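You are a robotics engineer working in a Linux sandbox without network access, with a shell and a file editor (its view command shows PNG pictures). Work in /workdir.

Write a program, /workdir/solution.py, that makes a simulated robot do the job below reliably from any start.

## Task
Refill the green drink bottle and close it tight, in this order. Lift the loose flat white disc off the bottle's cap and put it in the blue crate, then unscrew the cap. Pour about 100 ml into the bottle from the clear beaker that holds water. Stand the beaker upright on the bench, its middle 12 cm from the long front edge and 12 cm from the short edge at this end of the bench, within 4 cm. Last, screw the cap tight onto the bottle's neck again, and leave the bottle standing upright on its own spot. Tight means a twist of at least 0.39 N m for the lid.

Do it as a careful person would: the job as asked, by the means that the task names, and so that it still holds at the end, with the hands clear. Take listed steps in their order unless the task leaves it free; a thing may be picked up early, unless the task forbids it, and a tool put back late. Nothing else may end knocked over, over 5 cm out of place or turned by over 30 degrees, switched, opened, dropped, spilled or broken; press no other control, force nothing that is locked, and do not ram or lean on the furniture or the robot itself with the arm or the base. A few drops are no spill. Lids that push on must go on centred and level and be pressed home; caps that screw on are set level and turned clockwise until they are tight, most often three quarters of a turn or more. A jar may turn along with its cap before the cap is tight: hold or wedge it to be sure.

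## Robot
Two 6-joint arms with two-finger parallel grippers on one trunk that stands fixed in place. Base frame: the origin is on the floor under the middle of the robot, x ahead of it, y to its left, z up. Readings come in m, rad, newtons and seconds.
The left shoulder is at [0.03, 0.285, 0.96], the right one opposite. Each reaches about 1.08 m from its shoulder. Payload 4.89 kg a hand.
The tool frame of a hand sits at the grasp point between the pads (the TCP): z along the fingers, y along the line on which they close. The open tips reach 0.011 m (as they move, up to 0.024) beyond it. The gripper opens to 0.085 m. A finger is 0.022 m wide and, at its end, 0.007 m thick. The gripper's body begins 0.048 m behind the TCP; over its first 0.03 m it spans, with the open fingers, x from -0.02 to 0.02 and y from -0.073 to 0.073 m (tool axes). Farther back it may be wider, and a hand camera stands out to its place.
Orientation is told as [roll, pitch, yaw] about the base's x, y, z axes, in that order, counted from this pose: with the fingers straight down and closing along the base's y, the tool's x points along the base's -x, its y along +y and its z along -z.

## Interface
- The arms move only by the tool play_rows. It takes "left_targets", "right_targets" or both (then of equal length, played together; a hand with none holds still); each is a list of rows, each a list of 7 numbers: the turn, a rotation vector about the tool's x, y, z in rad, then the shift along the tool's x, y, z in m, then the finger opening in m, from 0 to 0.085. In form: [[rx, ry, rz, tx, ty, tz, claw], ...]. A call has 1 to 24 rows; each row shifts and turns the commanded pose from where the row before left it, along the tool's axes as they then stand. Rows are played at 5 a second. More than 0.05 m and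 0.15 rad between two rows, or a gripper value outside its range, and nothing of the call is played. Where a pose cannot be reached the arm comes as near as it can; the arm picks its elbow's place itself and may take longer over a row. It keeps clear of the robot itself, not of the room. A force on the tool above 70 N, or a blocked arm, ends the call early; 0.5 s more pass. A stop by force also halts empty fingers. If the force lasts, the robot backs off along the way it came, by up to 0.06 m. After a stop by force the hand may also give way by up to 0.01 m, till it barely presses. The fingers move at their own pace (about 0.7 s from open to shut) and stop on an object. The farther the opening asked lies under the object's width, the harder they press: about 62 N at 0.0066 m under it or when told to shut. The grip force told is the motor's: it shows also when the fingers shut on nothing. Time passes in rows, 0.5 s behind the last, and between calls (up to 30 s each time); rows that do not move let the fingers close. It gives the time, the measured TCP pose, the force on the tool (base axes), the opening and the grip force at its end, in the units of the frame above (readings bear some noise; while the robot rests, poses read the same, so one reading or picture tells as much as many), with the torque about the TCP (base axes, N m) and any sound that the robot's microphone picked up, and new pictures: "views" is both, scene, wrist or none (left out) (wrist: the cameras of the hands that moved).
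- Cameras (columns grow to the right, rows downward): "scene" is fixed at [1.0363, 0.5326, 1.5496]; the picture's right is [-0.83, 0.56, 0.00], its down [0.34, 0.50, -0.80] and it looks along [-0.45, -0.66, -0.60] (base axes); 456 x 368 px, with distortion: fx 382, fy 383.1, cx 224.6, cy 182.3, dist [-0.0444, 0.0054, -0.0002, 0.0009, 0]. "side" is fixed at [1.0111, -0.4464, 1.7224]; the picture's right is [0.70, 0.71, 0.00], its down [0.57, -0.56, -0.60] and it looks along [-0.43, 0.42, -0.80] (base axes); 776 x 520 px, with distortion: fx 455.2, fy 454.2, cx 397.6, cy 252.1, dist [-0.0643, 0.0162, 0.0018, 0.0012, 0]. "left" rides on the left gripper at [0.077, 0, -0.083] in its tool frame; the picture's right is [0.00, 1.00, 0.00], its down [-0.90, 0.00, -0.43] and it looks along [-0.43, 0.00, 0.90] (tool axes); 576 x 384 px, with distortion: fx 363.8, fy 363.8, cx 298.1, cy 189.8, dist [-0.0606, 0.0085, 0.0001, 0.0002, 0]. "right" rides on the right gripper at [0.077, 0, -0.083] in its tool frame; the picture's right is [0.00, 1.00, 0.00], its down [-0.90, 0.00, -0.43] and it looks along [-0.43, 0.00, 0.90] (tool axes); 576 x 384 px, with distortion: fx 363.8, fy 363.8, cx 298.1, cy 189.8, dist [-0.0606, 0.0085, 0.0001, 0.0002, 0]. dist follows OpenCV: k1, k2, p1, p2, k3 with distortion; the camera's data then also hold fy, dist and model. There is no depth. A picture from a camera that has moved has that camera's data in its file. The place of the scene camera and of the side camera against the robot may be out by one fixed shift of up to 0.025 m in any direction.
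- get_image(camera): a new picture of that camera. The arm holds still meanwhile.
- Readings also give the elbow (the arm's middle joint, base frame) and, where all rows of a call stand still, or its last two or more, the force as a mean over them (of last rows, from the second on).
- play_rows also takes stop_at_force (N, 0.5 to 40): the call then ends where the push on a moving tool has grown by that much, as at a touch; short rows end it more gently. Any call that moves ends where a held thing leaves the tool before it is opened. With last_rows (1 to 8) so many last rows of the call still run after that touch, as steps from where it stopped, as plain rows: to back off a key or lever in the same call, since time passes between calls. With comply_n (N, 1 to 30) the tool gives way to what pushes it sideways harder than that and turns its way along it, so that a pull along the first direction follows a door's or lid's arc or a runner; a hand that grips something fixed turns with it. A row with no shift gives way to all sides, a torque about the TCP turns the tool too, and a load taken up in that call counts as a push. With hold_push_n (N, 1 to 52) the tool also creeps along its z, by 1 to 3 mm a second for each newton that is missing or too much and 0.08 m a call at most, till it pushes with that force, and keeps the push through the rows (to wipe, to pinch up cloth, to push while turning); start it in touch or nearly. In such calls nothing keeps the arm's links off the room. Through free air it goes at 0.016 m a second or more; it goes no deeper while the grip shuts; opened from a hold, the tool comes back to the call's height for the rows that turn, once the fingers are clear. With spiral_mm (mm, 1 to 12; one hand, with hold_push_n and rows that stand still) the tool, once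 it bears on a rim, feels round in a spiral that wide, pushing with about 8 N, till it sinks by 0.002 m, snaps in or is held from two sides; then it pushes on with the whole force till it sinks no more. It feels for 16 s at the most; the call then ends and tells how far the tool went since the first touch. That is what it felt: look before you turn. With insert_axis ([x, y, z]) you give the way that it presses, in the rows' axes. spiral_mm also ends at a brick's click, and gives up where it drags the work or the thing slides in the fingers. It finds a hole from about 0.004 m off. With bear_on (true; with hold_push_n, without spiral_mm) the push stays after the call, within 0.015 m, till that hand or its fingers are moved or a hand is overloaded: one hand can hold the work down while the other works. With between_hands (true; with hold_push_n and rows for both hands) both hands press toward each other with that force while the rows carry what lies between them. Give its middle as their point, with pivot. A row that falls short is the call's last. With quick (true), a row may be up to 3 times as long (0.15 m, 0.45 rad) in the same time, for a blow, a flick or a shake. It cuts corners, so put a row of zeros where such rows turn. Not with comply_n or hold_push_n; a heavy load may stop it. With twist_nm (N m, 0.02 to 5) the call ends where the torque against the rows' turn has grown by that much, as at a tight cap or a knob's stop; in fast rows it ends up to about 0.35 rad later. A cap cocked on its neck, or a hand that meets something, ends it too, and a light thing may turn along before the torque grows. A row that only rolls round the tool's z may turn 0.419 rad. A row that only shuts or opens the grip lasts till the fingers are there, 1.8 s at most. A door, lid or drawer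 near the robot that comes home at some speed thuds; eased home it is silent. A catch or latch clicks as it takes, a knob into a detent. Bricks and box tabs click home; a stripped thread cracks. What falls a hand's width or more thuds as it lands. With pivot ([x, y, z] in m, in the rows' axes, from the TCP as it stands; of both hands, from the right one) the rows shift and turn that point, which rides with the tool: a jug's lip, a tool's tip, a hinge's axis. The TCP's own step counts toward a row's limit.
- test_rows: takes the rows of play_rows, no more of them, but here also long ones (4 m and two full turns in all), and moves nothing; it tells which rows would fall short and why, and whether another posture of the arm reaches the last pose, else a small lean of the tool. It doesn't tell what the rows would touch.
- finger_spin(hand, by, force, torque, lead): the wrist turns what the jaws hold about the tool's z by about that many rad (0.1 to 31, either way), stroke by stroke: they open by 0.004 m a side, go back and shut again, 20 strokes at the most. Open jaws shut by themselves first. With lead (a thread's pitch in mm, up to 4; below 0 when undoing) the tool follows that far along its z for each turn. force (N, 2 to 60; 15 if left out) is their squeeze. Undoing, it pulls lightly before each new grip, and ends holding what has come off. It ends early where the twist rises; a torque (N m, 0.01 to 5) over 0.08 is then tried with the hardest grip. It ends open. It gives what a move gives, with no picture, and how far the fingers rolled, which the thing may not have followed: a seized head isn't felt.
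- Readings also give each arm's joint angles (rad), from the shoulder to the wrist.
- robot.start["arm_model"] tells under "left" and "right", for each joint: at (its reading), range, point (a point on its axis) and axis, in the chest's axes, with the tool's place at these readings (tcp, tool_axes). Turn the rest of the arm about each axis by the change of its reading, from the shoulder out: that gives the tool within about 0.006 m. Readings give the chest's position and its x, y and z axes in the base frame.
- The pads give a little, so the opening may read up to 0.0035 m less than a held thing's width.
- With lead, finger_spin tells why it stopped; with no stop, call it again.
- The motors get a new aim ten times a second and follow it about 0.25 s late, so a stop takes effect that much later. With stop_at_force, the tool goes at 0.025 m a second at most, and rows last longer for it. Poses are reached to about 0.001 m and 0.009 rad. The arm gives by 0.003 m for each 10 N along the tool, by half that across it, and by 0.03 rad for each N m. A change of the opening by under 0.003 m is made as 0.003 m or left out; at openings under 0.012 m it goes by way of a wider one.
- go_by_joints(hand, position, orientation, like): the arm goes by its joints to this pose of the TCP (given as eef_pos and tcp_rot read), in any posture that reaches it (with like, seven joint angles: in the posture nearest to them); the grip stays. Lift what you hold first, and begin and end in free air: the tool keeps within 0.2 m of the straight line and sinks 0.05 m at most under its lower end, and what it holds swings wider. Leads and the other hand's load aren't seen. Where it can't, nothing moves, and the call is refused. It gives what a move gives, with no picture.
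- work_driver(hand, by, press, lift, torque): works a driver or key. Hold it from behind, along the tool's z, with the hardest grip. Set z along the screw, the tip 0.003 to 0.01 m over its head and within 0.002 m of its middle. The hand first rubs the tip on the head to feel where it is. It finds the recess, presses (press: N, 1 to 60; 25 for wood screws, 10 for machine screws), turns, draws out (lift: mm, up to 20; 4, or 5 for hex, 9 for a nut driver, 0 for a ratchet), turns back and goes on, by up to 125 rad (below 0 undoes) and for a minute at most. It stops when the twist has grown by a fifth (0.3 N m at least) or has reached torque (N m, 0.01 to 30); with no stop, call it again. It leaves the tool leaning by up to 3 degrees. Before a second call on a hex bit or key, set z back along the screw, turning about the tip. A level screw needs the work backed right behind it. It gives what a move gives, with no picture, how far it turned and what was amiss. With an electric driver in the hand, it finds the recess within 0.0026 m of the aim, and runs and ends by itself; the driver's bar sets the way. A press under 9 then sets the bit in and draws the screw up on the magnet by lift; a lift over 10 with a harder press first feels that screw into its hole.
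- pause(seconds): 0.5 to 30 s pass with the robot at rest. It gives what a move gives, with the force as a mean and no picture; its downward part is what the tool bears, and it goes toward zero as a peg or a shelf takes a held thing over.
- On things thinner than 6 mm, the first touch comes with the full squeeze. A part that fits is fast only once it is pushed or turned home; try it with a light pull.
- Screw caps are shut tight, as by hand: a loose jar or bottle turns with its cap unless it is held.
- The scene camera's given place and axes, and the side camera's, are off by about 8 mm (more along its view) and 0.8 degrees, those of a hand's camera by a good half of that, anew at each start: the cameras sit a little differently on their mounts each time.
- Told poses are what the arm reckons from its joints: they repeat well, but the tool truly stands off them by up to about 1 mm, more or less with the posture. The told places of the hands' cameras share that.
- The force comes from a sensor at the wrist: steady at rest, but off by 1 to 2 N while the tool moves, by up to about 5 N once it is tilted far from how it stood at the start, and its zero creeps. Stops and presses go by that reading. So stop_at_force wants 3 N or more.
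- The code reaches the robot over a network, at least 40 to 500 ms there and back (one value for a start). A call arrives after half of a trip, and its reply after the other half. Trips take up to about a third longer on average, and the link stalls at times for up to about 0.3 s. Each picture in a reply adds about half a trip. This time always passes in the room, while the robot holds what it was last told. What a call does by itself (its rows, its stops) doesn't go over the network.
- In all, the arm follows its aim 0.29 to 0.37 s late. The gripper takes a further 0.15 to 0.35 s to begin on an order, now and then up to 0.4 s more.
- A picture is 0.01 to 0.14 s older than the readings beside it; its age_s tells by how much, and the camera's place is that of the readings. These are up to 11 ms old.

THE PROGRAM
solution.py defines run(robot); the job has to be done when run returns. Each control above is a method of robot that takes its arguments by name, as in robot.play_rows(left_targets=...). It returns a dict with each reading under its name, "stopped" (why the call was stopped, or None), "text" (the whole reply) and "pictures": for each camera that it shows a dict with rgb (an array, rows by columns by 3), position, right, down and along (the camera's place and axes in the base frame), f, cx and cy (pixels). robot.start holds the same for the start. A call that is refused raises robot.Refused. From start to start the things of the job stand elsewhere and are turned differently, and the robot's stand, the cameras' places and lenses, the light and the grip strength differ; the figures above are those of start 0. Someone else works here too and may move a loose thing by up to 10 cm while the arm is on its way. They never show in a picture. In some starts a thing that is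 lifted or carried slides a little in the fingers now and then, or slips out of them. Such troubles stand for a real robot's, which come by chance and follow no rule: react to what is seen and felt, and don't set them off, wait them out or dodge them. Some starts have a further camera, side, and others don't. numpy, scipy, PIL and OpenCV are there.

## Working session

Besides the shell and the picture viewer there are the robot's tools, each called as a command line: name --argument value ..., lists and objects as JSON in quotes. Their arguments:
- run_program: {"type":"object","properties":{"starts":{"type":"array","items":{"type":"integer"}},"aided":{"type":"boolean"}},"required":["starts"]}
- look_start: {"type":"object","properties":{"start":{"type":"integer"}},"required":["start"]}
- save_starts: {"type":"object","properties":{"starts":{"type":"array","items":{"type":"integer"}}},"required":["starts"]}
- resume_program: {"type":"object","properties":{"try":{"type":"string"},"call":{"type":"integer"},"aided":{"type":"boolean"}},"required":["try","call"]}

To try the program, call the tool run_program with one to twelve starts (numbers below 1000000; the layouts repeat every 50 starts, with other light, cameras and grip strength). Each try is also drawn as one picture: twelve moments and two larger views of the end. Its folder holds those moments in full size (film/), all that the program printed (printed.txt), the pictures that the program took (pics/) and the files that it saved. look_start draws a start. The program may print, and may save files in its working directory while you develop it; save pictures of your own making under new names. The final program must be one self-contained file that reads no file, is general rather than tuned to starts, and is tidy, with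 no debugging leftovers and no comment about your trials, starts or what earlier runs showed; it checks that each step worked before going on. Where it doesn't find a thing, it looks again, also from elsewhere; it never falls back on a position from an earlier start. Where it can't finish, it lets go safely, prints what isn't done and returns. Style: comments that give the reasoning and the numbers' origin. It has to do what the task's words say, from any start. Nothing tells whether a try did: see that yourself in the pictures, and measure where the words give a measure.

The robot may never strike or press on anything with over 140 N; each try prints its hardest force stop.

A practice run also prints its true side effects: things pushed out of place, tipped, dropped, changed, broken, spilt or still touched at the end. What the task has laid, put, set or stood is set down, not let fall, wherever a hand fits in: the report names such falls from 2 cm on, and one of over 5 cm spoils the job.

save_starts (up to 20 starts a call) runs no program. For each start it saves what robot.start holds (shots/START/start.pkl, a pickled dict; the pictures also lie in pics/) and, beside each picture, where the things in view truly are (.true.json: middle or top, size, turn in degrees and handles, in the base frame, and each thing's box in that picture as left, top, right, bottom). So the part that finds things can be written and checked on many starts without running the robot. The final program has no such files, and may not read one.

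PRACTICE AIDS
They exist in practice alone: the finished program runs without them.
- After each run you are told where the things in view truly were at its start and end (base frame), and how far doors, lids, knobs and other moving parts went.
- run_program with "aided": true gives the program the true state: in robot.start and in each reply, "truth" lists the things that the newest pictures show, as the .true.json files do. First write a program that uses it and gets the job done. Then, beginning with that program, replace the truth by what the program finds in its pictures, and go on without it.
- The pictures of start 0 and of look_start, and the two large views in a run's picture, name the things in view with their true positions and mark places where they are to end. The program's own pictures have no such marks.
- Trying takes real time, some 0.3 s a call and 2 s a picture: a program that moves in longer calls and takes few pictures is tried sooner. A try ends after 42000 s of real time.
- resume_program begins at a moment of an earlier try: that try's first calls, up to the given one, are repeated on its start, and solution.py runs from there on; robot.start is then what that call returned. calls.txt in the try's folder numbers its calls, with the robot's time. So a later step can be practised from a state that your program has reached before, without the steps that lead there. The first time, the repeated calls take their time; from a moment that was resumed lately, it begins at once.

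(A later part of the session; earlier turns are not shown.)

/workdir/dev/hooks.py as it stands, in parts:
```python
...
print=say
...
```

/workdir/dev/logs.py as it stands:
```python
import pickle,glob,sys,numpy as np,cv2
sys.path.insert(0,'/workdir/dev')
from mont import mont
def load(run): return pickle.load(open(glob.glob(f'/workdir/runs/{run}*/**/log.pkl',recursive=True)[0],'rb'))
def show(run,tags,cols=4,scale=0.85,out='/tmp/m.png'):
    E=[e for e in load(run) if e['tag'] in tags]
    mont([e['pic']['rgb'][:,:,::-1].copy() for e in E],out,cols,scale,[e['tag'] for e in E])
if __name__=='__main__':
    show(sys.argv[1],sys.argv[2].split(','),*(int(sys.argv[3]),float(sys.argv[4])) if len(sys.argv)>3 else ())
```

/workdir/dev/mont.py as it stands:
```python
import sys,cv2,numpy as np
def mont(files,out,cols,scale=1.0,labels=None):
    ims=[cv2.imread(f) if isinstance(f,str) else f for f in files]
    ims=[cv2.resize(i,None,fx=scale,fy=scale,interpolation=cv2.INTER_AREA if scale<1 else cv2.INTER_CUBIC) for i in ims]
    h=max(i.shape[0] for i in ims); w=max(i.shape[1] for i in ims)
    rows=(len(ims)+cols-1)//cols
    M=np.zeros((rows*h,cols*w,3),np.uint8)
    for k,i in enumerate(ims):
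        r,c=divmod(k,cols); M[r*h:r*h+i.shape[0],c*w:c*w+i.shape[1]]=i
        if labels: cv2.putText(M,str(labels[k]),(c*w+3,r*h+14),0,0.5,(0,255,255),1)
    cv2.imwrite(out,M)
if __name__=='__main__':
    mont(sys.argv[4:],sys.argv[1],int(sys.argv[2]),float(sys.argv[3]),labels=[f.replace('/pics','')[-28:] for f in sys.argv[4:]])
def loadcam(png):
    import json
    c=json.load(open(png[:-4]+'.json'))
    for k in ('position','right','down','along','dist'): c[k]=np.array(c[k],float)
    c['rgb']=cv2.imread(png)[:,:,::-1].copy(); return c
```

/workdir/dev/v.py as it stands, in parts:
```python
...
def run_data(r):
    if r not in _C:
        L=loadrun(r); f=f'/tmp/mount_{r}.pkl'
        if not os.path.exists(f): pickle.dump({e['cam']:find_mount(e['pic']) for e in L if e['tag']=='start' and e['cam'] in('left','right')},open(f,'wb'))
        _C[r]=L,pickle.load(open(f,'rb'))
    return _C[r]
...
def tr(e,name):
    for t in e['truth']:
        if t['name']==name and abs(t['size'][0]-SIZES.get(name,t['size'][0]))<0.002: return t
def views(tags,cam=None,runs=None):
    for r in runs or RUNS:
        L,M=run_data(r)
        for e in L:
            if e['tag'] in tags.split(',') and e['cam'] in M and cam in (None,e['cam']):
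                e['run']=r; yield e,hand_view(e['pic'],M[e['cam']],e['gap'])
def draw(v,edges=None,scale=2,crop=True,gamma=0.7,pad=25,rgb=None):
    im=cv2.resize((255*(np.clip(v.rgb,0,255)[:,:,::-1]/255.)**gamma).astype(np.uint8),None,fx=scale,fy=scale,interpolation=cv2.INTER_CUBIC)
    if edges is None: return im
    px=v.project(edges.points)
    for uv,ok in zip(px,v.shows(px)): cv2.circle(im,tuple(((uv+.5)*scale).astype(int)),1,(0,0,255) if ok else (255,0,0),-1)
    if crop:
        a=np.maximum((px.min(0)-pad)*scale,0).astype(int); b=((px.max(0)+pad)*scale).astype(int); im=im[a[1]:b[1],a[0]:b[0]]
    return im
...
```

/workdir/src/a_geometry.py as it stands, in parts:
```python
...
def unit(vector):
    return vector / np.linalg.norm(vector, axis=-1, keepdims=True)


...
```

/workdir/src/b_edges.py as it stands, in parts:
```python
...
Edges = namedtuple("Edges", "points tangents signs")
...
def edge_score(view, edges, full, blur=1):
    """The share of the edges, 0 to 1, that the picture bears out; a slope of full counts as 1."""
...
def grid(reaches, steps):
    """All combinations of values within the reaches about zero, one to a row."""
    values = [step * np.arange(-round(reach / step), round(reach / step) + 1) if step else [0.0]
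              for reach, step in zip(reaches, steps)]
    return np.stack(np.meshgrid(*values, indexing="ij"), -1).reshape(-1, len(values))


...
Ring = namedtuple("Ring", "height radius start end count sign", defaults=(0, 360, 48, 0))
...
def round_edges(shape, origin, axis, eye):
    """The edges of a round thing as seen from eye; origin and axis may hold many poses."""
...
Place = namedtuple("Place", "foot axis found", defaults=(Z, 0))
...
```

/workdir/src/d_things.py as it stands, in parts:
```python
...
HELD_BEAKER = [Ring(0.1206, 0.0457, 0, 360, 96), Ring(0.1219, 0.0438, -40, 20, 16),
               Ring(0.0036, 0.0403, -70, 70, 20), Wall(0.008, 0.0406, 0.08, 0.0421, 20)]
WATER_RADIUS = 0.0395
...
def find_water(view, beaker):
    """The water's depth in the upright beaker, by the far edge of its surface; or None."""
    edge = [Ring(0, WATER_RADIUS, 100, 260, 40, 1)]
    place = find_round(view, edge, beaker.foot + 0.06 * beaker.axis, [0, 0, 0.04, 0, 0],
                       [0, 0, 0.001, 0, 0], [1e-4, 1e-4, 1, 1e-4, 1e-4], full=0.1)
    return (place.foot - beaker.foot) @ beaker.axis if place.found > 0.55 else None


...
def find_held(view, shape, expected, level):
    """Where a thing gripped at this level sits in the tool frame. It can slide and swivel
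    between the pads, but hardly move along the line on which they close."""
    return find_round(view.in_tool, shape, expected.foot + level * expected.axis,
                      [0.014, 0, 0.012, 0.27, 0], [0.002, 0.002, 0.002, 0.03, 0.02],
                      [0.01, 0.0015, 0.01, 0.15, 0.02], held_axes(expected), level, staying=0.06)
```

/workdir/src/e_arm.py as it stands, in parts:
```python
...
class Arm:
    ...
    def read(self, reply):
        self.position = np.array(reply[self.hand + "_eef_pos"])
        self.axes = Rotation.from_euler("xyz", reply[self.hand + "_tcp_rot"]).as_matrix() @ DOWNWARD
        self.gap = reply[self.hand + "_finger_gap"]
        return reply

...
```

```bash
cd /workdir && cat dev/hooks.py dev/exp.py dev/v.py; ls runs | tail -30
```

```text
# ---- development hooks
import pickle,os,traceback,sys
np.set_printoptions(precision=1,suppress=True,linewidth=200)
LOG=[]; LINES=[]; CLOCK=[0]
def say(*a): LINES.append(f'{CLOCK[0]:6.1f} '+' '.join(str(x) for x in a))
print=say
def _things(r): 
    t=r.get('truth'); return [] if t is None else t['things'] if isinstance(t,dict) else t
def _who():
    f=sys._getframe(2); n=[]
    while f:
        if isinstance(f.f_locals.get('self'),Job) and f.f_code.co_name not in('work','with_left','with_right'): n.append(f.f_code.co_name)
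        f=f.f_back
    return '/'.join(n[::-1])
NAMES={'disc':('plastic lid',.074,.0055),'bottle':('drink bottle',.064,.1125),'cap':('lid',.038,.008),'beaker':('beaker',.092,.061)}
def _true(key):
    n,s,dz=NAMES[key]
    for t in LOG[-1]['truth']:
        if t['name']==n and abs(t['size'][0]-s)<.003: return t,dz
    return None,dz
class Spy:
    def __init__(s,robot): s._r=robot; s.start=robot.start; s.Refused=robot.Refused
    def __getattr__(s,k):
        def call(**kw):
            r=getattr(s._r,k)(**kw)
            if 'clock' in r: CLOCK[0]=r['clock']
            h='right' if 'right_targets' in kw or kw.get('hand')=='right' else 'left'
            if r.get('stopped') or 'hold_push_n' in kw or k=='finger_spin': say('  ',_who(),k,{a:b for a,b in kw.items() if 'targets' not in a and a!='views'},str(r.get('stopped'))[:60],'p',np.array(r[h+'_eef_pos'])*1000,'F',r[h+'_ft_force'],'M',r[h+'_moment'][2],r.get('fingers rolled',''))
            for l in r.get('text','').split('\n'):
                if 'sound' in l or 'heard' in l or 'spiral' in l: say('   SOUND',l[:150])
            if k=='get_image': LOG.append(dict(tag=_who(),cam=kw['camera'],pic=r['pictures'][kw['camera']],truth=_things(r),clock=CLOCK[0]))
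            return r
        return call
_look=Arm.look
def look(s):
    v=_look(s); LOG[-1].update(p=s.position,R=s.axes,gap=s.gap,hand=s.hand,held=s.held and tuple(s.held),load=s.load); return v
Arm.look=look
_measure=Arm.measure
def measure(s,shape,level):
    old=s.held; ok=_measure(s,shape,level); t,dz=_true(s.load)
    say('   held',LOG[-1]['tag'],s.load,ok,round(s.held.found,2),'moved',(s.held.foot+level*s.held.axis-old.foot-level*old.axis)*1000,np.degrees(s.held.axis-old.axis),*(('err',(s.load_at(dz)-t['centre'])*1000,'tilt',round(math.degrees(math.acos(min(1,(s.axes@s.held.axis)[2]))),1),t['tilt']) if t else ())); return ok
Arm.measure=measure
_fs=find_standing
def find_standing(view,shape,near,reach,least):
    r=_fs(view,shape,near,reach,least); nm=[k for k,v in globals().items() if v is shape and k.isupper()][0]
    key={'DISC':'disc','COVERED_BOTTLE':'bottle','BOTTLE':'bottle','LABEL':'bottle','CAP':'cap','CAP_TOP':'cap','BEAKER':'beaker'}.get(nm); t,dz=_true(key) if key else (None,0)
    say('   find',LOG[-1]['tag'],nm,None if r is None else (r+dz*Z-t['centre'])*1000 if t else r*1000,round(FOUND[0],2)); return r
FOUND=[0]; _fr=find_round
def find_round(*a,**k):
    p=_fr(*a,**k); FOUND[0]=p.found; return p
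W=[]; STROKES=0
class Done(Exception): pass
def weight(s):
    F=[]
    for k in range(3 if STROKES else 1):
        r=s.read(s.robot.pause(seconds=1.5)); F.append([-r['right_mean force'][2]/.00981,-r['left_mean force'][2]/.00981])
    W.append(np.array(F)); return W[-1][:,0].mean()*.00981
Arm.weight=weight
_stroke=Job.stroke
def stroke(s,mouth,amount):
    for k in range(STROKES or 1):
        w=s.water; r=_stroke(s,mouth,amount); lost=W[-2][:,1].mean()-W[-1][:,1].mean()
        say('POURED',round(r,1),'of',round(amount),'lost',round(lost,1),'SPILL',round(lost-r,1),'water',round(w),'onset',round(tilt_for(w),1)); say('   weights',W[-2].T.round(0).tolist(),W[-1].T.round(0).tolist())
        s.right.look()
        if STROKES: s.water-=lost
    if STROKES:
        s.left.move(*s.tilted(32, mouth + 0.02 * heading(PINCH_SIDE) + 0.045 * Z), step=0.012, swing=0.06); raise Done()
    return r
Job.stroke=stroke
_pb=Job.pick_beaker
def pick_beaker(s):
    _pb(s)
    if STROKES:
        f=np.mean([s.robot.pause(seconds=1)['left_mean force'][2] for k in range(2)]); say('BEAKER gross',round((F0[0]-f)/.00981),'water',round(s.water),'tare',round((F0[0]-f)/.00981-s.water))
Job.pick_beaker=pick_beaker
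F0=[0]; _ci=close_in
def close_in(name,arm,*a,**k):
    r=_ci(name,arm,*a,**k)
    if STROKES and name=='beaker': F0[0]=np.mean([arm.robot.pause(seconds=1)['left_mean force'][2] for k in range(2)])
    return r
_cl=cap_lift
def cap_lift(*a):
    r=_cl(*a); say('   cap_lift',r and round(r*1000,1)); return r
_fc=find_crate
def find_crate(*a):
    r=_fc(*a); t=[t for t in LOG[-1]['truth'] if t['name']=='sample crate']
    say('   crate',LOG[-1]['tag'],r and ((r.middle-t[0]['centre'])[:2]*1000 if t else r.middle*1000),r and round(bearing(r.axes[:,0])),t and t[0]['yaw']); return r
_fk=find_corner
def find_corner(*a):
    r=_fk(*a); say('   corner',None if r is None else r*1000); return r
def exp_id():
    for i in range(100):
        try: os.mkdir(f'/tmp/expids/{i}'); return i
        except FileExistsError: pass
_run=run
def run(robot):
    import builtins
    if EXP: k=exp_id(); globals().update(EXP[k%len(EXP)]); say('EXP',k,EXP[k%len(EXP)])
    for c,p in robot.start['pictures'].items(): LOG.append(dict(tag='start',cam=c,pic=p,truth=_things(robot.start),gap=.085))
    try: _run(Spy(robot))
    except Done: pass
    except Exception: say('CRASH',traceback.format_exc())
    pickle.dump(LOG,open('log.pkl','wb')); open('log.txt','w').write('\n'.join(LINES)+'\n')
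    builtins.print('\n'.join(l[:200] for l in LINES if not l[7:].startswith('  ')))
STROKES=2
def C(lean,beyond,height,head,rate,trim,late=0): return dict(POUR_LEAN=lean,LIP_BEYOND=beyond/1000,LIP_HEIGHT=height/1000,POUR_HEAD=head,POUR_RATE=rate,POUR_TRIM=trim,LIP_LATE=late/1000)
EXP=[C(25,7,1,4,5.6,-1),C(25,3,1,4,5.6,-1),C(12,5,6,4,5.6,-1),C(12,5,6,6,9,-2.5),C(0,5,6,5,7,-2),C(25,4,8,5,7,-2)]
import sys,pickle,glob,os,time; sys.path.insert(0,'/workdir/dev')
for f in sorted(glob.glob('/workdir/src/[a-d]_*.py')): exec(compile(open(f).read(),f,'exec'))
from mont import mont
from logs import load
np.set_printoptions(precision=2,suppress=True,linewidth=200)
RUNS=['017_start19','017_start33','017_start44']+[f'018_start{k}' for k in (0,1,2,3,4,5,6,7,8,9,10,12)]
def loadrun(r):
    return pickle.load(open(glob.glob(f'/workdir/runs/{r}/**/log.pkl',recursive=True)[0],'rb'))
_C={}
def run_data(r):
    if r not in _C:
        L=loadrun(r); f=f'/tmp/mount_{r}.pkl'
        if not os.path.exists(f): pickle.dump({e['cam']:find_mount(e['pic']) for e in L if e['tag']=='start' and e['cam'] in('left','right')},open(f,'wb'))
        _C[r]=L,pickle.load(open(f,'rb'))
    return _C[r]
SIZES={'plastic lid':0.074,'lid':0.038}
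def tr(e,name):
    for t in e['truth']:
        if t['name']==name and abs(t['size'][0]-SIZES.get(name,t['size'][0]))<0.002: return t
def views(tags,cam=None,runs=None):
    for r in runs or RUNS:
        L,M=run_data(r)
        for e in L:
            if e['tag'] in tags.split(',') and e['cam'] in M and cam in (None,e['cam']):
                e['run']=r; yield e,hand_view(e['pic'],M[e['cam']],e['gap'])
def draw(v,edges=None,scale=2,crop=True,gamma=0.7,pad=25,rgb=None):
    im=cv2.resize((255*(np.clip(v.rgb,0,255)[:,:,::-1]/255.)**gamma).astype(np.uint8),None,fx=scale,fy=scale,interpolation=cv2.INTER_CUBIC)
    if edges is None: return im
    px=v.project(edges.points)
    for uv,ok in zip(px,v.shows(px)): cv2.circle(im,tuple(((uv+.5)*scale).astype(int)),1,(0,0,255) if ok else (255,0,0),-1)
    if crop:
        a=np.maximum((px.min(0)-pad)*scale,0).astype(int); b=((px.max(0)+pad)*scale).astype(int); im=im[a[1]:b[1],a[0]:b[0]]
    return im
def ringmap(items,h0,h1,r1,px=0.00025,r0=0.0):
    H=np.arange(h1,h0,-px); Rr=np.arange(r0,r1,px); out=np.zeros((len(H),len(Rr),3))
    for v,o,ax in items:
        for c,arcs in enumerate([[(-40,40)],[(60,120),(-120,-60)],[(140,220)]]):
            e=round_edges([Ring(0,1,a,b,12//len(arcs)) for a,b in arcs],o,ax,v.position); sp=e.points-o
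            P=o+H[:,None,None,None]*ax+Rr[None,:,None,None]*sp
            p,n=v.trace(Edges(P,e.tangents,None)); p=p.reshape(len(H),-1,2); n=n.reshape(len(H),-1,2)
            s=sum(sample(v.slopes(1)[k],p)*n[...,k,None] for k in (0,1))
            s=np.clip(np.sqrt((s**2).mean(-1))/0.06,0,1)*v.shows(p); out[:,:,c]+=s.reshape(len(H),len(Rr),-1).mean(-1)
    im=(255*np.clip(out/len(items),0,1)**1.5).astype(np.uint8)[:,:,::-1].copy(); im=cv2.resize(im,None,fx=2,fy=2)
    for h in np.arange(math.ceil(h0*100)/100,h1,0.01):
        y=int((h1-h)/px*2); im[y,::4]=255; cv2.putText(im,f'{h*1000:.0f}',(0,y-2),0,0.35,(255,255,255))
    for r in np.arange(0.01,r1,0.01): im[::4,max(0,int((r-r0)/px*2))]=255
    return im
def tune(shape,items,spread,rounds=4,prior=0.001,verbose=True):
    """items: (view, foot, axis); refines ring sizes with poses held near the truth"""
    shape=list(shape); Q=[np.zeros(5) for _ in items]; S0=list(shape)
    def frame(ax):
        a=unit(np.cross(ax,[.3,.5,.1])); return np.column_stack([a,np.cross(ax,a),ax])
    def ed(sh,it,q):
        v,o,ax=it[:3]; F=frame(ax); lv=it[3] if len(it)>3 else 0; a=unit(ax+F[:,:2]@q[3:]); return round_edges(sh,o+lv*ax+F@q[:3]-lv*a,a,v.position)
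    def upd(p,d): return p._replace(height=p.height+d[0],radius=p.radius+d[1]) if isinstance(p,Ring) else p._replace(low_radius=p.low_radius+d[0],high_radius=p.high_radius+d[1])
    D=np.zeros((len(shape),2))
    for k,it in enumerate(items):
        F=frame(it[2]); P=find_round(it[0],shape,it[1]+it[3]*it[2],[.002]*3+[.0]*2,[.001]*3+[.015]*2,spread,F,it[3]); Q[k]=np.r_[F.T@(P.foot+it[3]*(P.axis-it[2])-it[1]),(F.T@P.axis)[:2]]
    for rd in range(rounds):
        Q=[fit(lambda q:(it[0],ed(shape,it,q)),q,spread,(3,2) if rd==0 else (2,))[0] for it,q in zip(items,Q)]
        M=[nearest_edges(it[0],ed(shape,it,q),4 if rd==0 else 2) for it,q in zip(items,Q)]
        Qc=np.array(Q)-np.median(Q,0); k=0; rep=[]
        for j,p in enumerate(S0):
            n=p.count*(1 if isinstance(p,Ring) else 2); sl=slice(k,k+n); k+=n
            def r(d,QQ=Qc): return np.array([((it[0].project(ed([upd(p,d)],it,q).points)-m[0][sl])*m[1][sl]).sum(1) for it,q,m in zip(items,QQ,M)])
            W=np.array([m[2][sl] for m in M]); sh=np.array([it[0].shows(m[0][sl]) for it,m in zip(items,M)])
            if rd<rounds-1: D[j]=least_squares(lambda d:np.r_[(r(d)*W).ravel()/.4/math.sqrt(len(items)),d/prior],D[j],loss='soft_l1',x_scale=1e-3).x; shape[j]=upd(p,D[j])
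            else:
                R=r(D[j],Q); hit=(abs(R)<1)&(W>.2); per=hit.sum(1)/np.maximum(sh.sum(1),1)
                print('  ',type(p).__name__,np.round([x*1000 for x in shape[j][:2 if isinstance(p,Ring) else 4]],1),shape[j][2 if isinstance(p,Ring) else 4:],'shown %.2f hit %.2f (min %.2f) w %.2f'%(sh.mean(),hit.sum()/max(sh.sum(),1),per.min(),W.sum()/max(sh.sum(),1)),''.join(str(min(9,int(10*x))) for x in hit.mean(0)))
        if rd<rounds-1: Q=list(Qc)
    print('  pose sd',np.std(Q,0)*1000,'max',np.abs(Q).max(0)*1000)
    return [draw(it[0],ed(shape,it,q)) for it,q in zip(items,Q)]
def items(tags,name,dz,cam=None,level=0,maxtilt=1): return [(v,np.array(tr(e,name)['centre'])-dz*Z,Z,level) for e,v in views(tags,cam) if tr(e,name) and tr(e,name)['tilt']<maxtilt]
def shots(cam,n=50):
    import json
    for s in range(n):
        st=pickle.load(open(f'/workdir/shots/{s}/start.pkl','rb')); p=st['pictures'][cam]; T=[]
        for f in glob.glob(f'/workdir/shots/{s}/**/*.true.json',recursive=True):
            j=json.load(open(f)); T+=j['things'] if isinstance(j,dict) else j
        yield dict(truth=T,run=s),hand_view(p,find_mount(p),0.085)
018_start8
018_start9
019_start0
019_start4
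019_start5
020_start11
020_start4
020_start5
020_start7
020_start8
020_start9
021_start11
021_start4
021_start5
021_start7
021_start8
021_start9
022_start5
023_start11
023_start13
023_start14
023_start15
023_start16
023_start17
023_start18
023_start20
023_start21
023_start22
023_start4
023_start9
```

```bash
cd /workdir && for d in runs/021_* runs/022* runs/023_*; do echo "== $d"; f=$(find $d -name log.txt | head -1); grep -E "EXP|POURED|weights|BEAKER gross" $f | cut -c1-220; done; ls runs/023_start9; cat runs/023_start9/printed.txt | head -30
```

```text
== runs/021_start11
 203.8 POURED 125.4 of 100 water 305 onset 54.7
== runs/021_start4
 210.6 POURED 108.1 of 100 water 338 onset 51.1
== runs/021_start5
== runs/021_start7
 217.2 POURED 94.8 of 100 water 248 onset 59.8
== runs/021_start8
== runs/021_start9
 199.9 POURED 120.3 of 100 water 311 onset 54.0
== runs/022_start5
== runs/023_start11
   0.0 EXP 9 {'POUR_LEAN': 12, 'LIP_BEYOND': 0.005, 'LIP_HEIGHT': 0.006, 'POUR_HEAD': 6, 'POUR_RATE': 9, 'POUR_TRIM': -2.5, 'LIP_LATE': 0.0}
 176.6 BEAKER gross 462 water 307 tare 155
 216.6 POURED 117.2 of 100 lost 98.2 SPILL -19.0 water 307 onset 54.4
 216.6    weights [[221.0, 221.0, 223.0], [348.0, 346.0, 346.0]] [[340.0, 338.0, 338.0], [248.0, 247.0, 250.0]]
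 236.7 POURED 92.1 of 100 lost 180.1 SPILL 88.0 water 209 onset 63.2
 236.7    weights [[337.0, 336.0, 339.0], [298.0, 298.0, 299.0]] [[428.0, 430.0, 431.0], [119.0, 117.0, 117.0]]
== runs/023_start13
   0.0 EXP 10 {'POUR_LEAN': 0, 'LIP_BEYOND': 0.005, 'LIP_HEIGHT': 0.006, 'POUR_HEAD': 5, 'POUR_RATE': 7, 'POUR_TRIM': -2, 'LIP_LATE': 0.0}
== runs/023_start14
   0.0 EXP 11 {'POUR_LEAN': 25, 'LIP_BEYOND': 0.004, 'LIP_HEIGHT': 0.008, 'POUR_HEAD': 5, 'POUR_RATE': 7, 'POUR_TRIM': -2, 'LIP_LATE': 0.0}
== runs/023_start15
   0.0 EXP 5 {'POUR_LEAN': 25, 'LIP_BEYOND': 0.004, 'LIP_HEIGHT': 0.008, 'POUR_HEAD': 5, 'POUR_RATE': 7, 'POUR_TRIM': -2, 'LIP_LATE': 0.0}
 209.1 BEAKER gross 403 water 344 tare 58
 257.7 POURED 65.9 of 100 lost 26.5 SPILL -39.4 water 344 onset 50.4
 257.7    weights [[101.0, 104.0, 106.0], [169.0, 167.0, 167.0]] [[166.0, 170.0, 172.0], [144.0, 141.0, 140.0]]
 281.8 POURED -4.4 of 100 lost 61.5 SPILL 65.9 water 318 onset 53.4
 281.8    weights [[170.0, 169.0, 166.0], [198.0, 195.0, 198.0]] [[163.0, 166.0, 163.0], [135.0, 135.0, 137.0]]
== runs/023_start16
   0.0 EXP 4 {'POUR_LEAN': 0, 'LIP_BEYOND': 0.005, 'LIP_HEIGHT': 0.006, 'POUR_HEAD': 5, 'POUR_RATE': 7, 'POUR_TRIM': -2, 'LIP_LATE': 0.0}
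== runs/023_start17
   0.0 EXP 2 {'POUR_LEAN': 12, 'LIP_BEYOND': 0.005, 'LIP_HEIGHT': 0.006, 'POUR_HEAD': 4, 'POUR_RATE': 5.6, 'POUR_TRIM': -1, 'LIP_LATE': 0.0}
 208.2 BEAKER gross 423 water 308 tare 115
 256.7 POURED 99.2 of 100 lost 106.0 SPILL 6.8 water 308 onset 54.4
 256.7    weights [[92.0, 93.0, 95.0], [363.0, 361.0, 357.0]] [[191.0, 191.0, 196.0], [255.0, 254.0, 254.0]]
 282.4 POURED 100.9 of 100 lost 64.9 SPILL -36.0 water 202 onset 63.9
 282.4    weights [[198.0, 203.0, 206.0], [264.0, 266.0, 271.0]] [[303.0, 304.0, 303.0], [200.0, 203.0, 204.0]]
== runs/023_start18
   0.0 EXP 3 {'POUR_LEAN': 12, 'LIP_BEYOND': 0.005, 'LIP_HEIGHT': 0.006, 'POUR_HEAD': 6, 'POUR_RATE': 9, 'POUR_TRIM': -2.5, 'LIP_LATE': 0.0}
 222.3 BEAKER gross 374 water 331 tare 43
 264.1 POURED 99.2 of 100 lost 107.0 SPILL 7.8 water 331 onset 51.9
 264.1    weights [[-124.0, -126.0, -129.0], [436.0, 439.0, 441.0]] [[-28.0, -27.0, -29.0], [334.0, 331.0, 330.0]]
 286.2 POURED 101.6 of 100 lost 145.4 SPILL 43.8 water 224 onset 61.9
 286.2    weights [[-19.0, -16.0, -19.0], [403.0, 404.0, 404.0]] [[84.0, 84.0, 83.0], [258.0, 259.0, 257.0]]
== runs/023_start20
   0.0 EXP 1 {'POUR_LEAN': 25, 'LIP_BEYOND': 0.003, 'LIP_HEIGHT': 0.001, 'POUR_HEAD': 4, 'POUR_RATE': 5.6, 'POUR_TRIM': -1, 'LIP_LATE': 0.0}
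 178.2 BEAKER gross 378 water 264 tare 113
 217.9 POURED 103.3 of 100 lost 126.7 SPILL 23.4 water 264 onset 58.4
 217.9    weights [[55.0, 55.0, 53.0], [300.0, 298.0, 298.0]] [[157.0, 157.0, 159.0], [170.0, 170.0, 174.0]]
 245.4 POURED 114.5 of 100 lost 113.8 SPILL -0.7 water 138 onset 70.0
 245.4    weights [[163.0, 167.0, 167.0], [202.0, 204.0, 204.0]] [[278.0, 280.0, 282.0], [88.0, 91.0, 90.0]]
== runs/023_start21
   0.0 EXP 7 {'POUR_LEAN': 25, 'LIP_BEYOND': 0.003, 'LIP_HEIGHT': 0.001, 'POUR_HEAD': 4, 'POUR_RATE': 5.6, 'POUR_TRIM': -1, 'LIP_LATE': 0.0}
 184.6 BEAKER gross 353 water 260 tare 93
 226.3 POURED 73.7 of 100 lost 98.5 SPILL 24.8 water 260 onset 58.8
 226.3    weights [[549.0, 548.0, 548.0], [306.0, 305.0, 304.0]] [[624.0, 621.0, 623.0], [202.0, 207.0, 210.0]]
 248.8 POURED 91.7 of 100 lost 86.0 SPILL -5.8 water 161 onset 67.7
 248.8    weights [[621.0, 627.0, 626.0], [213.0, 213.0, 209.0]] [[717.0, 717.0, 716.0], [124.0, 126.0, 126.0]]
== runs/023_start22
   0.0 EXP 6 {'POUR_LEAN': 25, 'LIP_BEYOND': 0.007, 'LIP_HEIGHT': 0.001, 'POUR_HEAD': 4, 'POUR_RATE': 5.6, 'POUR_TRIM': -1, 'LIP_LATE': 0.0}
== runs/023_start4
   0.0 EXP 0 {'POUR_LEAN': 25, 'LIP_BEYOND': 0.007, 'LIP_HEIGHT': 0.001, 'POUR_HEAD': 4, 'POUR_RATE': 5.6, 'POUR_TRIM': -1, 'LIP_LATE': 0.0}
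 184.5 BEAKER gross 531 water 339 tare 191
 226.7 POURED 103.0 of 100 lost 76.1 SPILL -26.8 water 339 onset 51.0
 226.7    weights [[-46.0, -46.0, -43.0], [229.0, 228.0, 226.0]] [[61.0, 56.0, 57.0], [152.0, 152.0, 152.0]]
 249.0 POURED 86.0 of 100 lost 46.2 SPILL -39.8 water 263 onset 58.5
 249.0    weights [[63.0, 67.0, 68.0], [144.0, 142.0, 141.0]] [[155.0, 151.0, 151.0], [97.0, 95.0, 96.0]]
== runs/023_start9
   0.0 EXP 8 {'POUR_LEAN': 12, 'LIP_BEYOND': 0.005, 'LIP_HEIGHT': 0.006, 'POUR_HEAD': 4, 'POUR_RATE': 5.6, 'POUR_TRIM': -1, 'LIP_LATE': 0.0}
calls.txt
film
film.png
log.pkl
log.txt
pics
printed.txt
solution.py
   0.0 EXP 8 {'POUR_LEAN': 12, 'LIP_BEYOND': 0.005, 'LIP_HEIGHT': 0.006, 'POUR_HEAD': 4, 'POUR_RATE': 5.6, 'POUR_TRIM': -1, 'LIP_LATE': 0.0}
 135.1 Trying again: the left arm can't reach [0.8 0.1 1.1].
 136.4 Trying again: the left arm can't reach [0.8 0.1 1.1].
 137.6 Trying again: the left arm can't reach [0.8 0.1 1.1].
 138.8 Stopped: the left arm can't reach [0.8 0.1 1.1].
 138.8 Not done: unscrew the cap; pour the water; stand the beaker at its goal; screw the cap tight; stand the bottle on its spot.
 140.0 While letting go: the left arm can't reach [0.8 0.1 1.1].
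```

```bash
cd /workdir && cat > /tmp/a.py <<'E'
exec(open('/workdir/dev/v.py').read())
R=['021_start4','021_start7','021_start9','021_start11']
ims=[]
for r in R:
    L,M=run_data(r)
    print(r,sorted(set(e['tag'] for e in L)))
for e,v in views('stand_beaker,pour/pick_beaker','left',R):
    t=tr(e,'beaker')
    if t is None or t['tilt']>1: continue
    foot=np.array(t['centre'])-0.061*Z
    d=find_water(v,Place(foot,Z))
    print(e['run'],e['tag'],round(e['gap'],3),round(foot[2],3),d and round(1e6*math.pi*WATER_RADIUS**2*(d-.004)))
    if d: ims.append(draw(v,round_edges([Ring(d,WATER_RADIUS,100,260,20,1)],foot,Z,v.position),scale=1,crop=False))
print(t)
cv2.imwrite('/tmp/m.png',np.vstack([np.hstack([cv2.resize(i,None,fx=.66,fy=.66) for i in (ims+[ims[0]*0]*4)[k:k+4]]) for k in range(0,len(ims),4)]))
E
python3 /tmp/a.py
```

```text
021_start4 ['disc_to_crate', 'disc_to_crate/pick_disc', 'lay_cap', 'pick_bottle', 'pour', 'pour/pick_beaker', 'pour/pick_beaker/locate_beaker', 'pour/present_bottle', 'pour/stroke', 'seat_cap', 'seat_cap/pick_cap', 'seat_cap/present_bottle', 'stand_beaker', 'stand_bottle', 'start', 'survey', 'survey/locate_beaker', 'tighten', 'unscrew', 'unscrew/present_bottle']
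021_start7 ['disc_to_crate', 'disc_to_crate/pick_disc', 'lay_cap', 'pick_bottle', 'pour', 'pour/pick_beaker', 'pour/pick_beaker/locate_beaker', 'pour/present_bottle', 'pour/stroke', 'seat_cap', 'seat_cap/pick_cap', 'seat_cap/present_bottle', 'stand_beaker', 'stand_bottle', 'start', 'survey', 'survey/locate_beaker', 'tighten', 'unscrew', 'unscrew/present_bottle']
021_start9 ['disc_to_crate', 'disc_to_crate/pick_disc', 'lay_cap', 'pick_bottle', 'pour', 'pour/pick_beaker', 'pour/pick_beaker/locate_beaker', 'pour/present_bottle', 'pour/stroke', 'seat_cap', 'seat_cap/pick_cap', 'seat_cap/present_bottle', 'stand_beaker', 'stand_bottle', 'start', 'survey', 'survey/locate_beaker', 'tighten', 'unscrew', 'unscrew/present_bottle']
021_start11 ['disc_to_crate', 'disc_to_crate/pick_disc', 'lay_cap', 'pick_bottle', 'pour', 'pour/pick_beaker', 'pour/pick_beaker/locate_beaker', 'pour/present_bottle', 'pour/stroke', 'seat_cap', 'seat_cap/pick_cap', 'seat_cap/present_bottle', 'stand_beaker', 'stand_bottle', 'start', 'survey', 'survey/locate_beaker', 'tighten', 'unscrew', 'unscrew/present_bottle']
021_start4 pour/pick_beaker 0.035 0.78 352
021_start4 pour/pick_beaker 0.035 0.78 342
021_start4 pour/pick_beaker 0.007 0.78 338
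021_start4 stand_beaker 0.007 0.815 218
021_start4 stand_beaker 0.036 0.78 216
021_start7 pour/pick_beaker 0.035 0.78 263
021_start7 pour/pick_beaker 0.035 0.78 257
021_start7 pour/pick_beaker 0.006 0.78 250
021_start7 stand_beaker 0.005 0.82 138
021_start7 stand_beaker 0.005 0.817 137
021_start7 stand_beaker 0.035 0.78 128
021_start9 pour/pick_beaker 0.035 0.78 300
021_start9 pour/pick_beaker 0.035 0.78 301
021_start9 pour/pick_beaker 0.007 0.78 306
021_start9 stand_beaker 0.007 0.815 192
021_start9 stand_beaker 0.035 0.78 190
021_start11 pour/pick_beaker 0.035 0.78 307
021_start11 pour/pick_beaker 0.035 0.78 307
021_start11 pour/pick_beaker 0.007 0.78 309
021_start11 stand_beaker 0.007 0.815 188
021_start11 stand_beaker 0.035 0.78 184
{'name': 'beaker', 'centre': [0.621, 0.196, 0.841], 'size': [0.092, 0.09, 0.122], 'yaw': -147.0, 'tilt': 0, 'foot_top_z': [0.78, 0.902]}
```

```bash
cd /workdir && cat > /tmp/a.py <<'E'
exec(open('/workdir/dev/v.py').read())
R=['023_start4','023_start11','023_start15','023_start21']
ims=[]
for r in R:
    es=[(e,v) for e,v in views('pour/stroke','left',[r])]
    print(r,[(round(e['clock']),tr(e,'beaker') and tr(e,'beaker')['tilt']) for e,v in es])
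    ims.append(np.hstack([draw(v,scale=1) for e,v in (es[0],es[-1])]))
cv2.imwrite('/tmp/m.png',np.vstack(ims))
E
python3 /tmp/a.py; grep -E "held pour" runs/023_start{4,11,15,21}/log.txt | cut -c1-200
```

```text
023_start4 [(205, 42), (228, 50)]
023_start11 [(197, 46), (218, 54)]
023_start15 [(235, 41), (260, 44)]
023_start21 [(205, 50), (228, 58)]
runs/023_start4/log.txt: 192.2    held pour beaker True 0.89 moved [ 1.2  0.  -0.5] [0.1 0.2 0. ] err [ 0.3  0.2 -0.5] tilt 25.2 25
runs/023_start4/log.txt: 198.8    held pour/present_bottle bottle True 0.91 moved [-0.1  0.   0.2] [ 0.1 -0.2  0.2] err [-0.6 -0.1 -0.2] tilt 24.8 25
runs/023_start4/log.txt: 205.1    held pour/stroke beaker True 0.86 moved [0.  0.1 0.1] [ 0.  -0.1 -0. ] err [-0.4  0.9  0.3] tilt 42.0 42
runs/023_start4/log.txt: 228.3    held pour/stroke beaker True 0.8 moved [ 0.   0.  -0.3] [ 0.  -0.1 -0. ] err [0.4 0.3 0.1] tilt 49.5 50
runs/023_start11/log.txt: 182.9    held pour beaker True 0.87 moved [0.5 0.9 2.5] [0.2 0.4 0. ] err [ 0.3  0.6 -0.4] tilt 25.1 25
runs/023_start11/log.txt: 184.6    held pour beaker True 0.87 moved [ 0.  0. -0.] [ 0. -0. -0.] err [0.6 1.5 0.7] tilt 25.1 25
runs/023_start11/log.txt: 190.8    held pour/present_bottle bottle True 0.9 moved [-0.2 -0.1  0.1] [ 0.2 -0.2  0.6] err [-1.3 -1.  -0.9] tilt 12.3 12
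runs/023_start11/log.txt: 196.7    held pour/stroke beaker True 0.85 moved [ 0.1 -0.1 -0.6] [ 0.1 -0.2 -0. ] err [ 0.3  0.5 -0.1] tilt 45.5 46
runs/023_start11/log.txt: 218.0    held pour/stroke beaker True 0.8 moved [-0.1  0.2  0.2] [-0.  -0.2 -0. ] err [ 0.1  1.1 -0.1] tilt 53.8 54
runs/023_start15/log.txt: 216.3    held pour beaker True 0.84 moved [ 1.4 -0.6  4.7] [-1.   1.1  0.1] err [-0.2  0.3 -0.4] tilt 25.8 26
runs/023_start15/log.txt: 218.6    held pour beaker True 0.84 moved [0.  0.  0.1] [-0. -0. -0.] err [-0.4  0.3 -0.1] tilt 25.1 25
runs/023_start15/log.txt: 225.9    held pour/present_bottle bottle True 0.73 moved [-0.4 -0.1 -0.5] [0.8 0.4 3.5] err [ 0.2 -0.7 -1. ] tilt 26.0 26
runs/023_start15/log.txt: 228.5    held pour/present_bottle bottle True 0.73 moved [-0. -0. -0.] [0. 0. 0.] err [ 0.5 -0.1 -0.7] tilt 25.0 25
runs/023_start15/log.txt: 234.7    held pour/stroke beaker True 0.86 moved [-0.1 -0.1 -0. ] [-0.2 -0.1 -0. ] err [-0.1 -0.1 -0.7] tilt 41.2 41
runs/023_start15/log.txt: 259.8    held pour/stroke beaker True 0.83 moved [ 0.1 -0.1 -0.3] [0.  0.2 0. ] err [-0.5 -0.9  0.8] tilt 44.5 44
runs/023_start21/log.txt: 190.5    held pour beaker True 0.86 moved [ 1.1 -0.3 -1.3] [ 0.3 -0.2 -0. ] err [ 0.2 -0.1  0.4] tilt 24.9 25
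runs/023_start21/log.txt: 192.5    held pour beaker True 0.85 moved [ 0.  0. -0.] [ 0. -0. -0.] err [-0.3  0.   0.3] tilt 24.9 25
runs/023_start21/log.txt: 199.0    held pour/present_bottle bottle True 0.76 moved [-0.5  0.  -0.4] [ 0.1 -0.   0.2] err [-0.4 -0.5 -0.2] tilt 24.8 25
runs/023_start21/log.txt: 204.8    held pour/stroke beaker True 0.81 moved [ 0.1 -0.1 -0.2] [0.  0.2 0. ] err [-0.3  0.7  0.9] tilt 49.7 50
runs/023_start21/log.txt: 228.3    held pour/stroke beaker True 0.77 moved [-0.2  0.2  0.2] [ 0.  -0.3 -0. ] err [ 0.2  0.  -0.1] tilt 58.4 58
```

View /tmp/m.png

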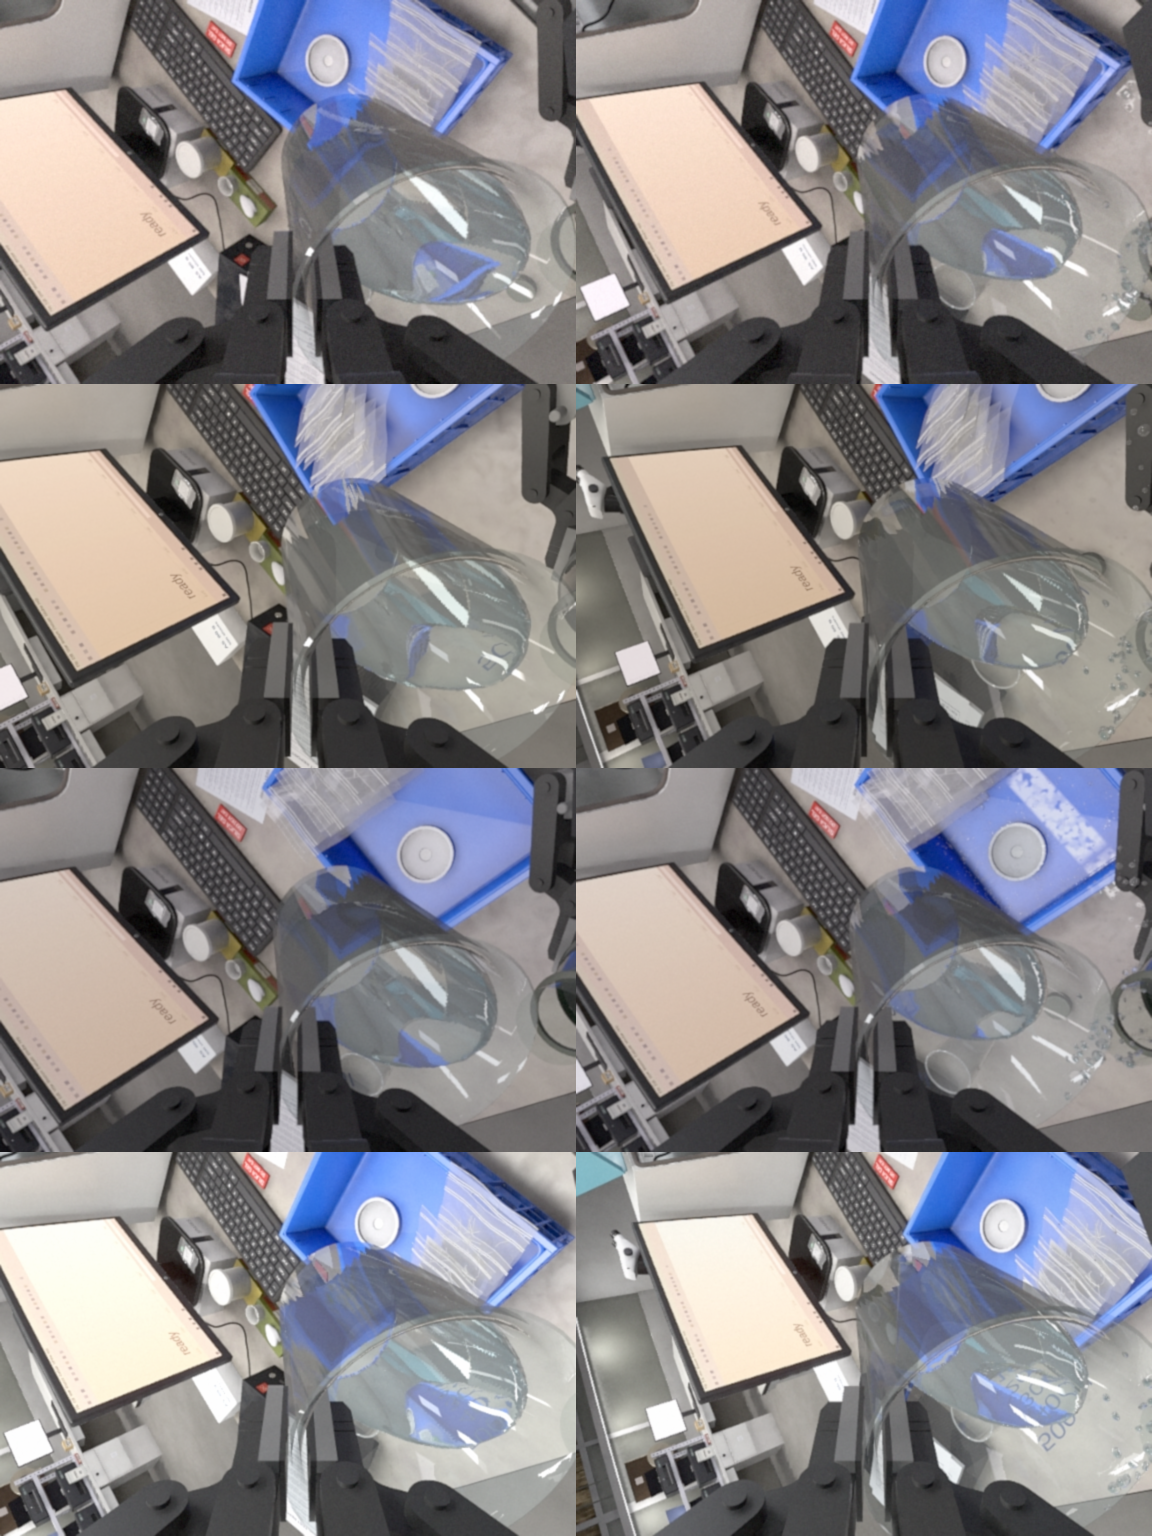

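```bash
cd /workdir && cat > /tmp/a.py <<'E'
exec(open('/workdir/dev/v.py').read())
R=['023_start4','023_start11','023_start15','023_start17','023_start18','023_start20','023_start21']
def inner(s): return 0.0395+(s-0.055)*0.0235
def edge(foot,axis,h,arc=100,n=50):
    low=unit(-Z+axis*axis[2]); side=np.cross(axis,low)
    a=np.radians(np.linspace(-arc,arc,n))[:,None]
    def P(a):
        sp=np.cos(a)*low+np.sin(a)*side; d=axis+0.0235*sp; o=foot+inner(0)*sp
        return o+d*(np.asarray(h)[...,None,None]-o[:,2:])/d[:,2:]
    return Edges(P(a),unit(P(a+1e-3)-P(a)),np.zeros(n))
def vol(foot,axis,h):
    g=grid([.045,.045,0],[.0005,.0005,0]); low=unit(-Z+axis*axis[2]); side=np.cross(axis,low); V=0
    for s in np.arange(.0045,.122,.001):
        V+=((np.hypot(g[:,0],g[:,1])<inner(s))&(foot[2]+s*axis[2]+g[:,0]*low[2]<h)).sum()*.25e-3
    return V
ims=[]
for r in R:
    es=[(e,v) for e,v in views('pour/stroke','left',[r])]
    for e,v in (es[0],es[-1]):
        pl=find_held(v,HELD_BEAKER,Place(*e['held']),.11); foot=e['p']+e['R']@pl.foot; axis=e['R']@pl.axis
        low=unit(-Z+axis*axis[2]); lip=(foot+.122*axis+.041*low)[2]
        hs=lip-np.arange(0.003,0.04,0.00025); sc=edge_score(v,edge(foot,axis,hs),0.08); h=hs[sc.argmax()]
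        print(r,round(math.degrees(math.acos(axis[2])),1),'below lip',round((lip-h)*1000,1),'score',sc.max().round(2),'vol',round(vol(foot,axis,h)))
        ims.append(cv2.resize(draw(v,edge(foot,axis,h),scale=2,crop=False)[250:700,600:],None,fx=.6,fy=.6))
ims+=[ims[0]*0]*2
cv2.imwrite('/tmp/m.png',np.vstack([np.hstack(ims[k:k+4]) for k in range(0,len(ims),4)]))
E
python3 /tmp/a.py; ls runs/023_start15/film
```

```text
023_start4 42.0 below lip 12.3 score 0.32 vol 311
023_start4 49.5 below lip 19.2 score 0.34 vol 194
023_start11 45.5 below lip 13.2 score 0.3 vol 276
023_start11 53.8 below lip 16.8 score 0.15 vol 166
023_start15 41.2 below lip 11.5 score 0.47 vol 322
023_start15 44.5 below lip 23.0 score 0.38 vol 218
023_start17 45.2 below lip 12.0 score 0.45 vol 288
023_start17 55.1 below lip 14.5 score 0.29 vol 169
023_start18 42.8 below lip 11.7 score 0.34 vol 309
023_start18 52.6 below lip 15.2 score 0.2 vol 190
023_start20 49.5 below lip 12.8 score 0.29 vol 242
023_start20 60.8 below lip 12.0 score 0.35 vol 128
023_start21 49.7 below lip 13.5 score 0.5 vol 235
023_start21 58.4 below lip 14.8 score 0.35 vol 134
00_0s.png
01_17s.png
02_29s.png
03_50s.png
04_70s.png
05_90s.png
06_101s.png
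07_155s.png
08_186s.png
09_219s.png
10_246s.png
11_285s.png
```

View /tmp/m.png

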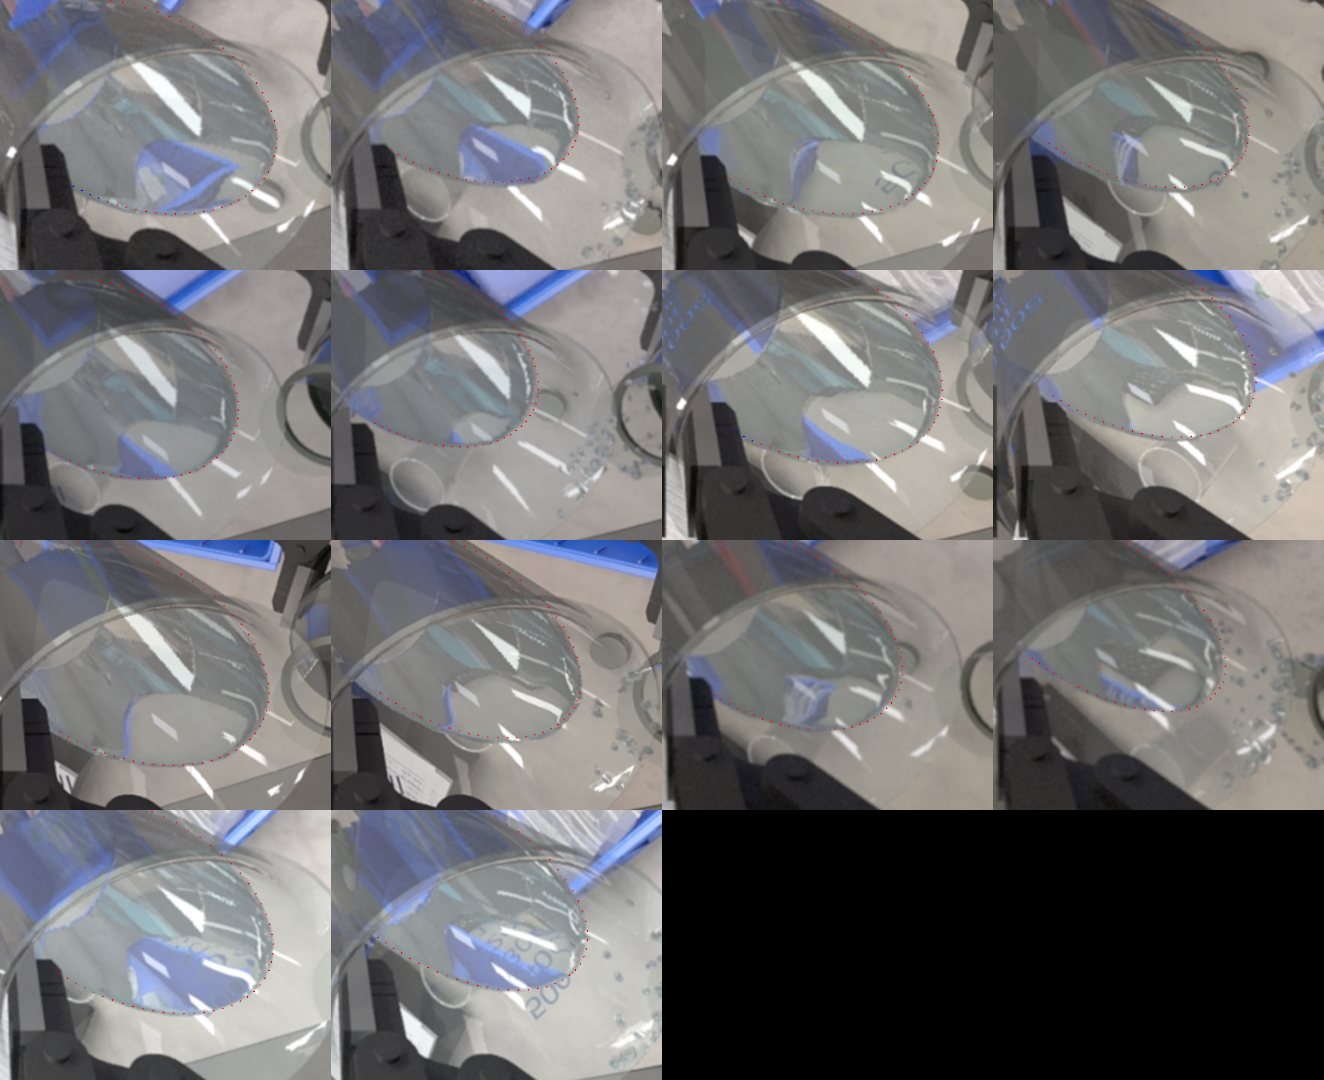

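```bash
cd /workdir && cat > /tmp/a.py <<'E'
exec(open('/workdir/dev/v.py').read())
R=['023_start15','023_start21','023_start17','023_start18']
ims=[]
for r in R:
    es=[(e,v) for e,v in views('pour/stroke','left',[r])]
    er=[(e,v) for e,v in views('pour/stroke,pour','right',[r])]
    ims.append(np.hstack([draw(es[-1][1],scale=1,gamma=1),draw(er[0][1],scale=1,gamma=1),draw(er[-1][1],scale=1,gamma=1)]))
cv2.imwrite('/tmp/m.png',np.vstack(ims))
E
python3 /tmp/a.py
```

```text
(no output)
```

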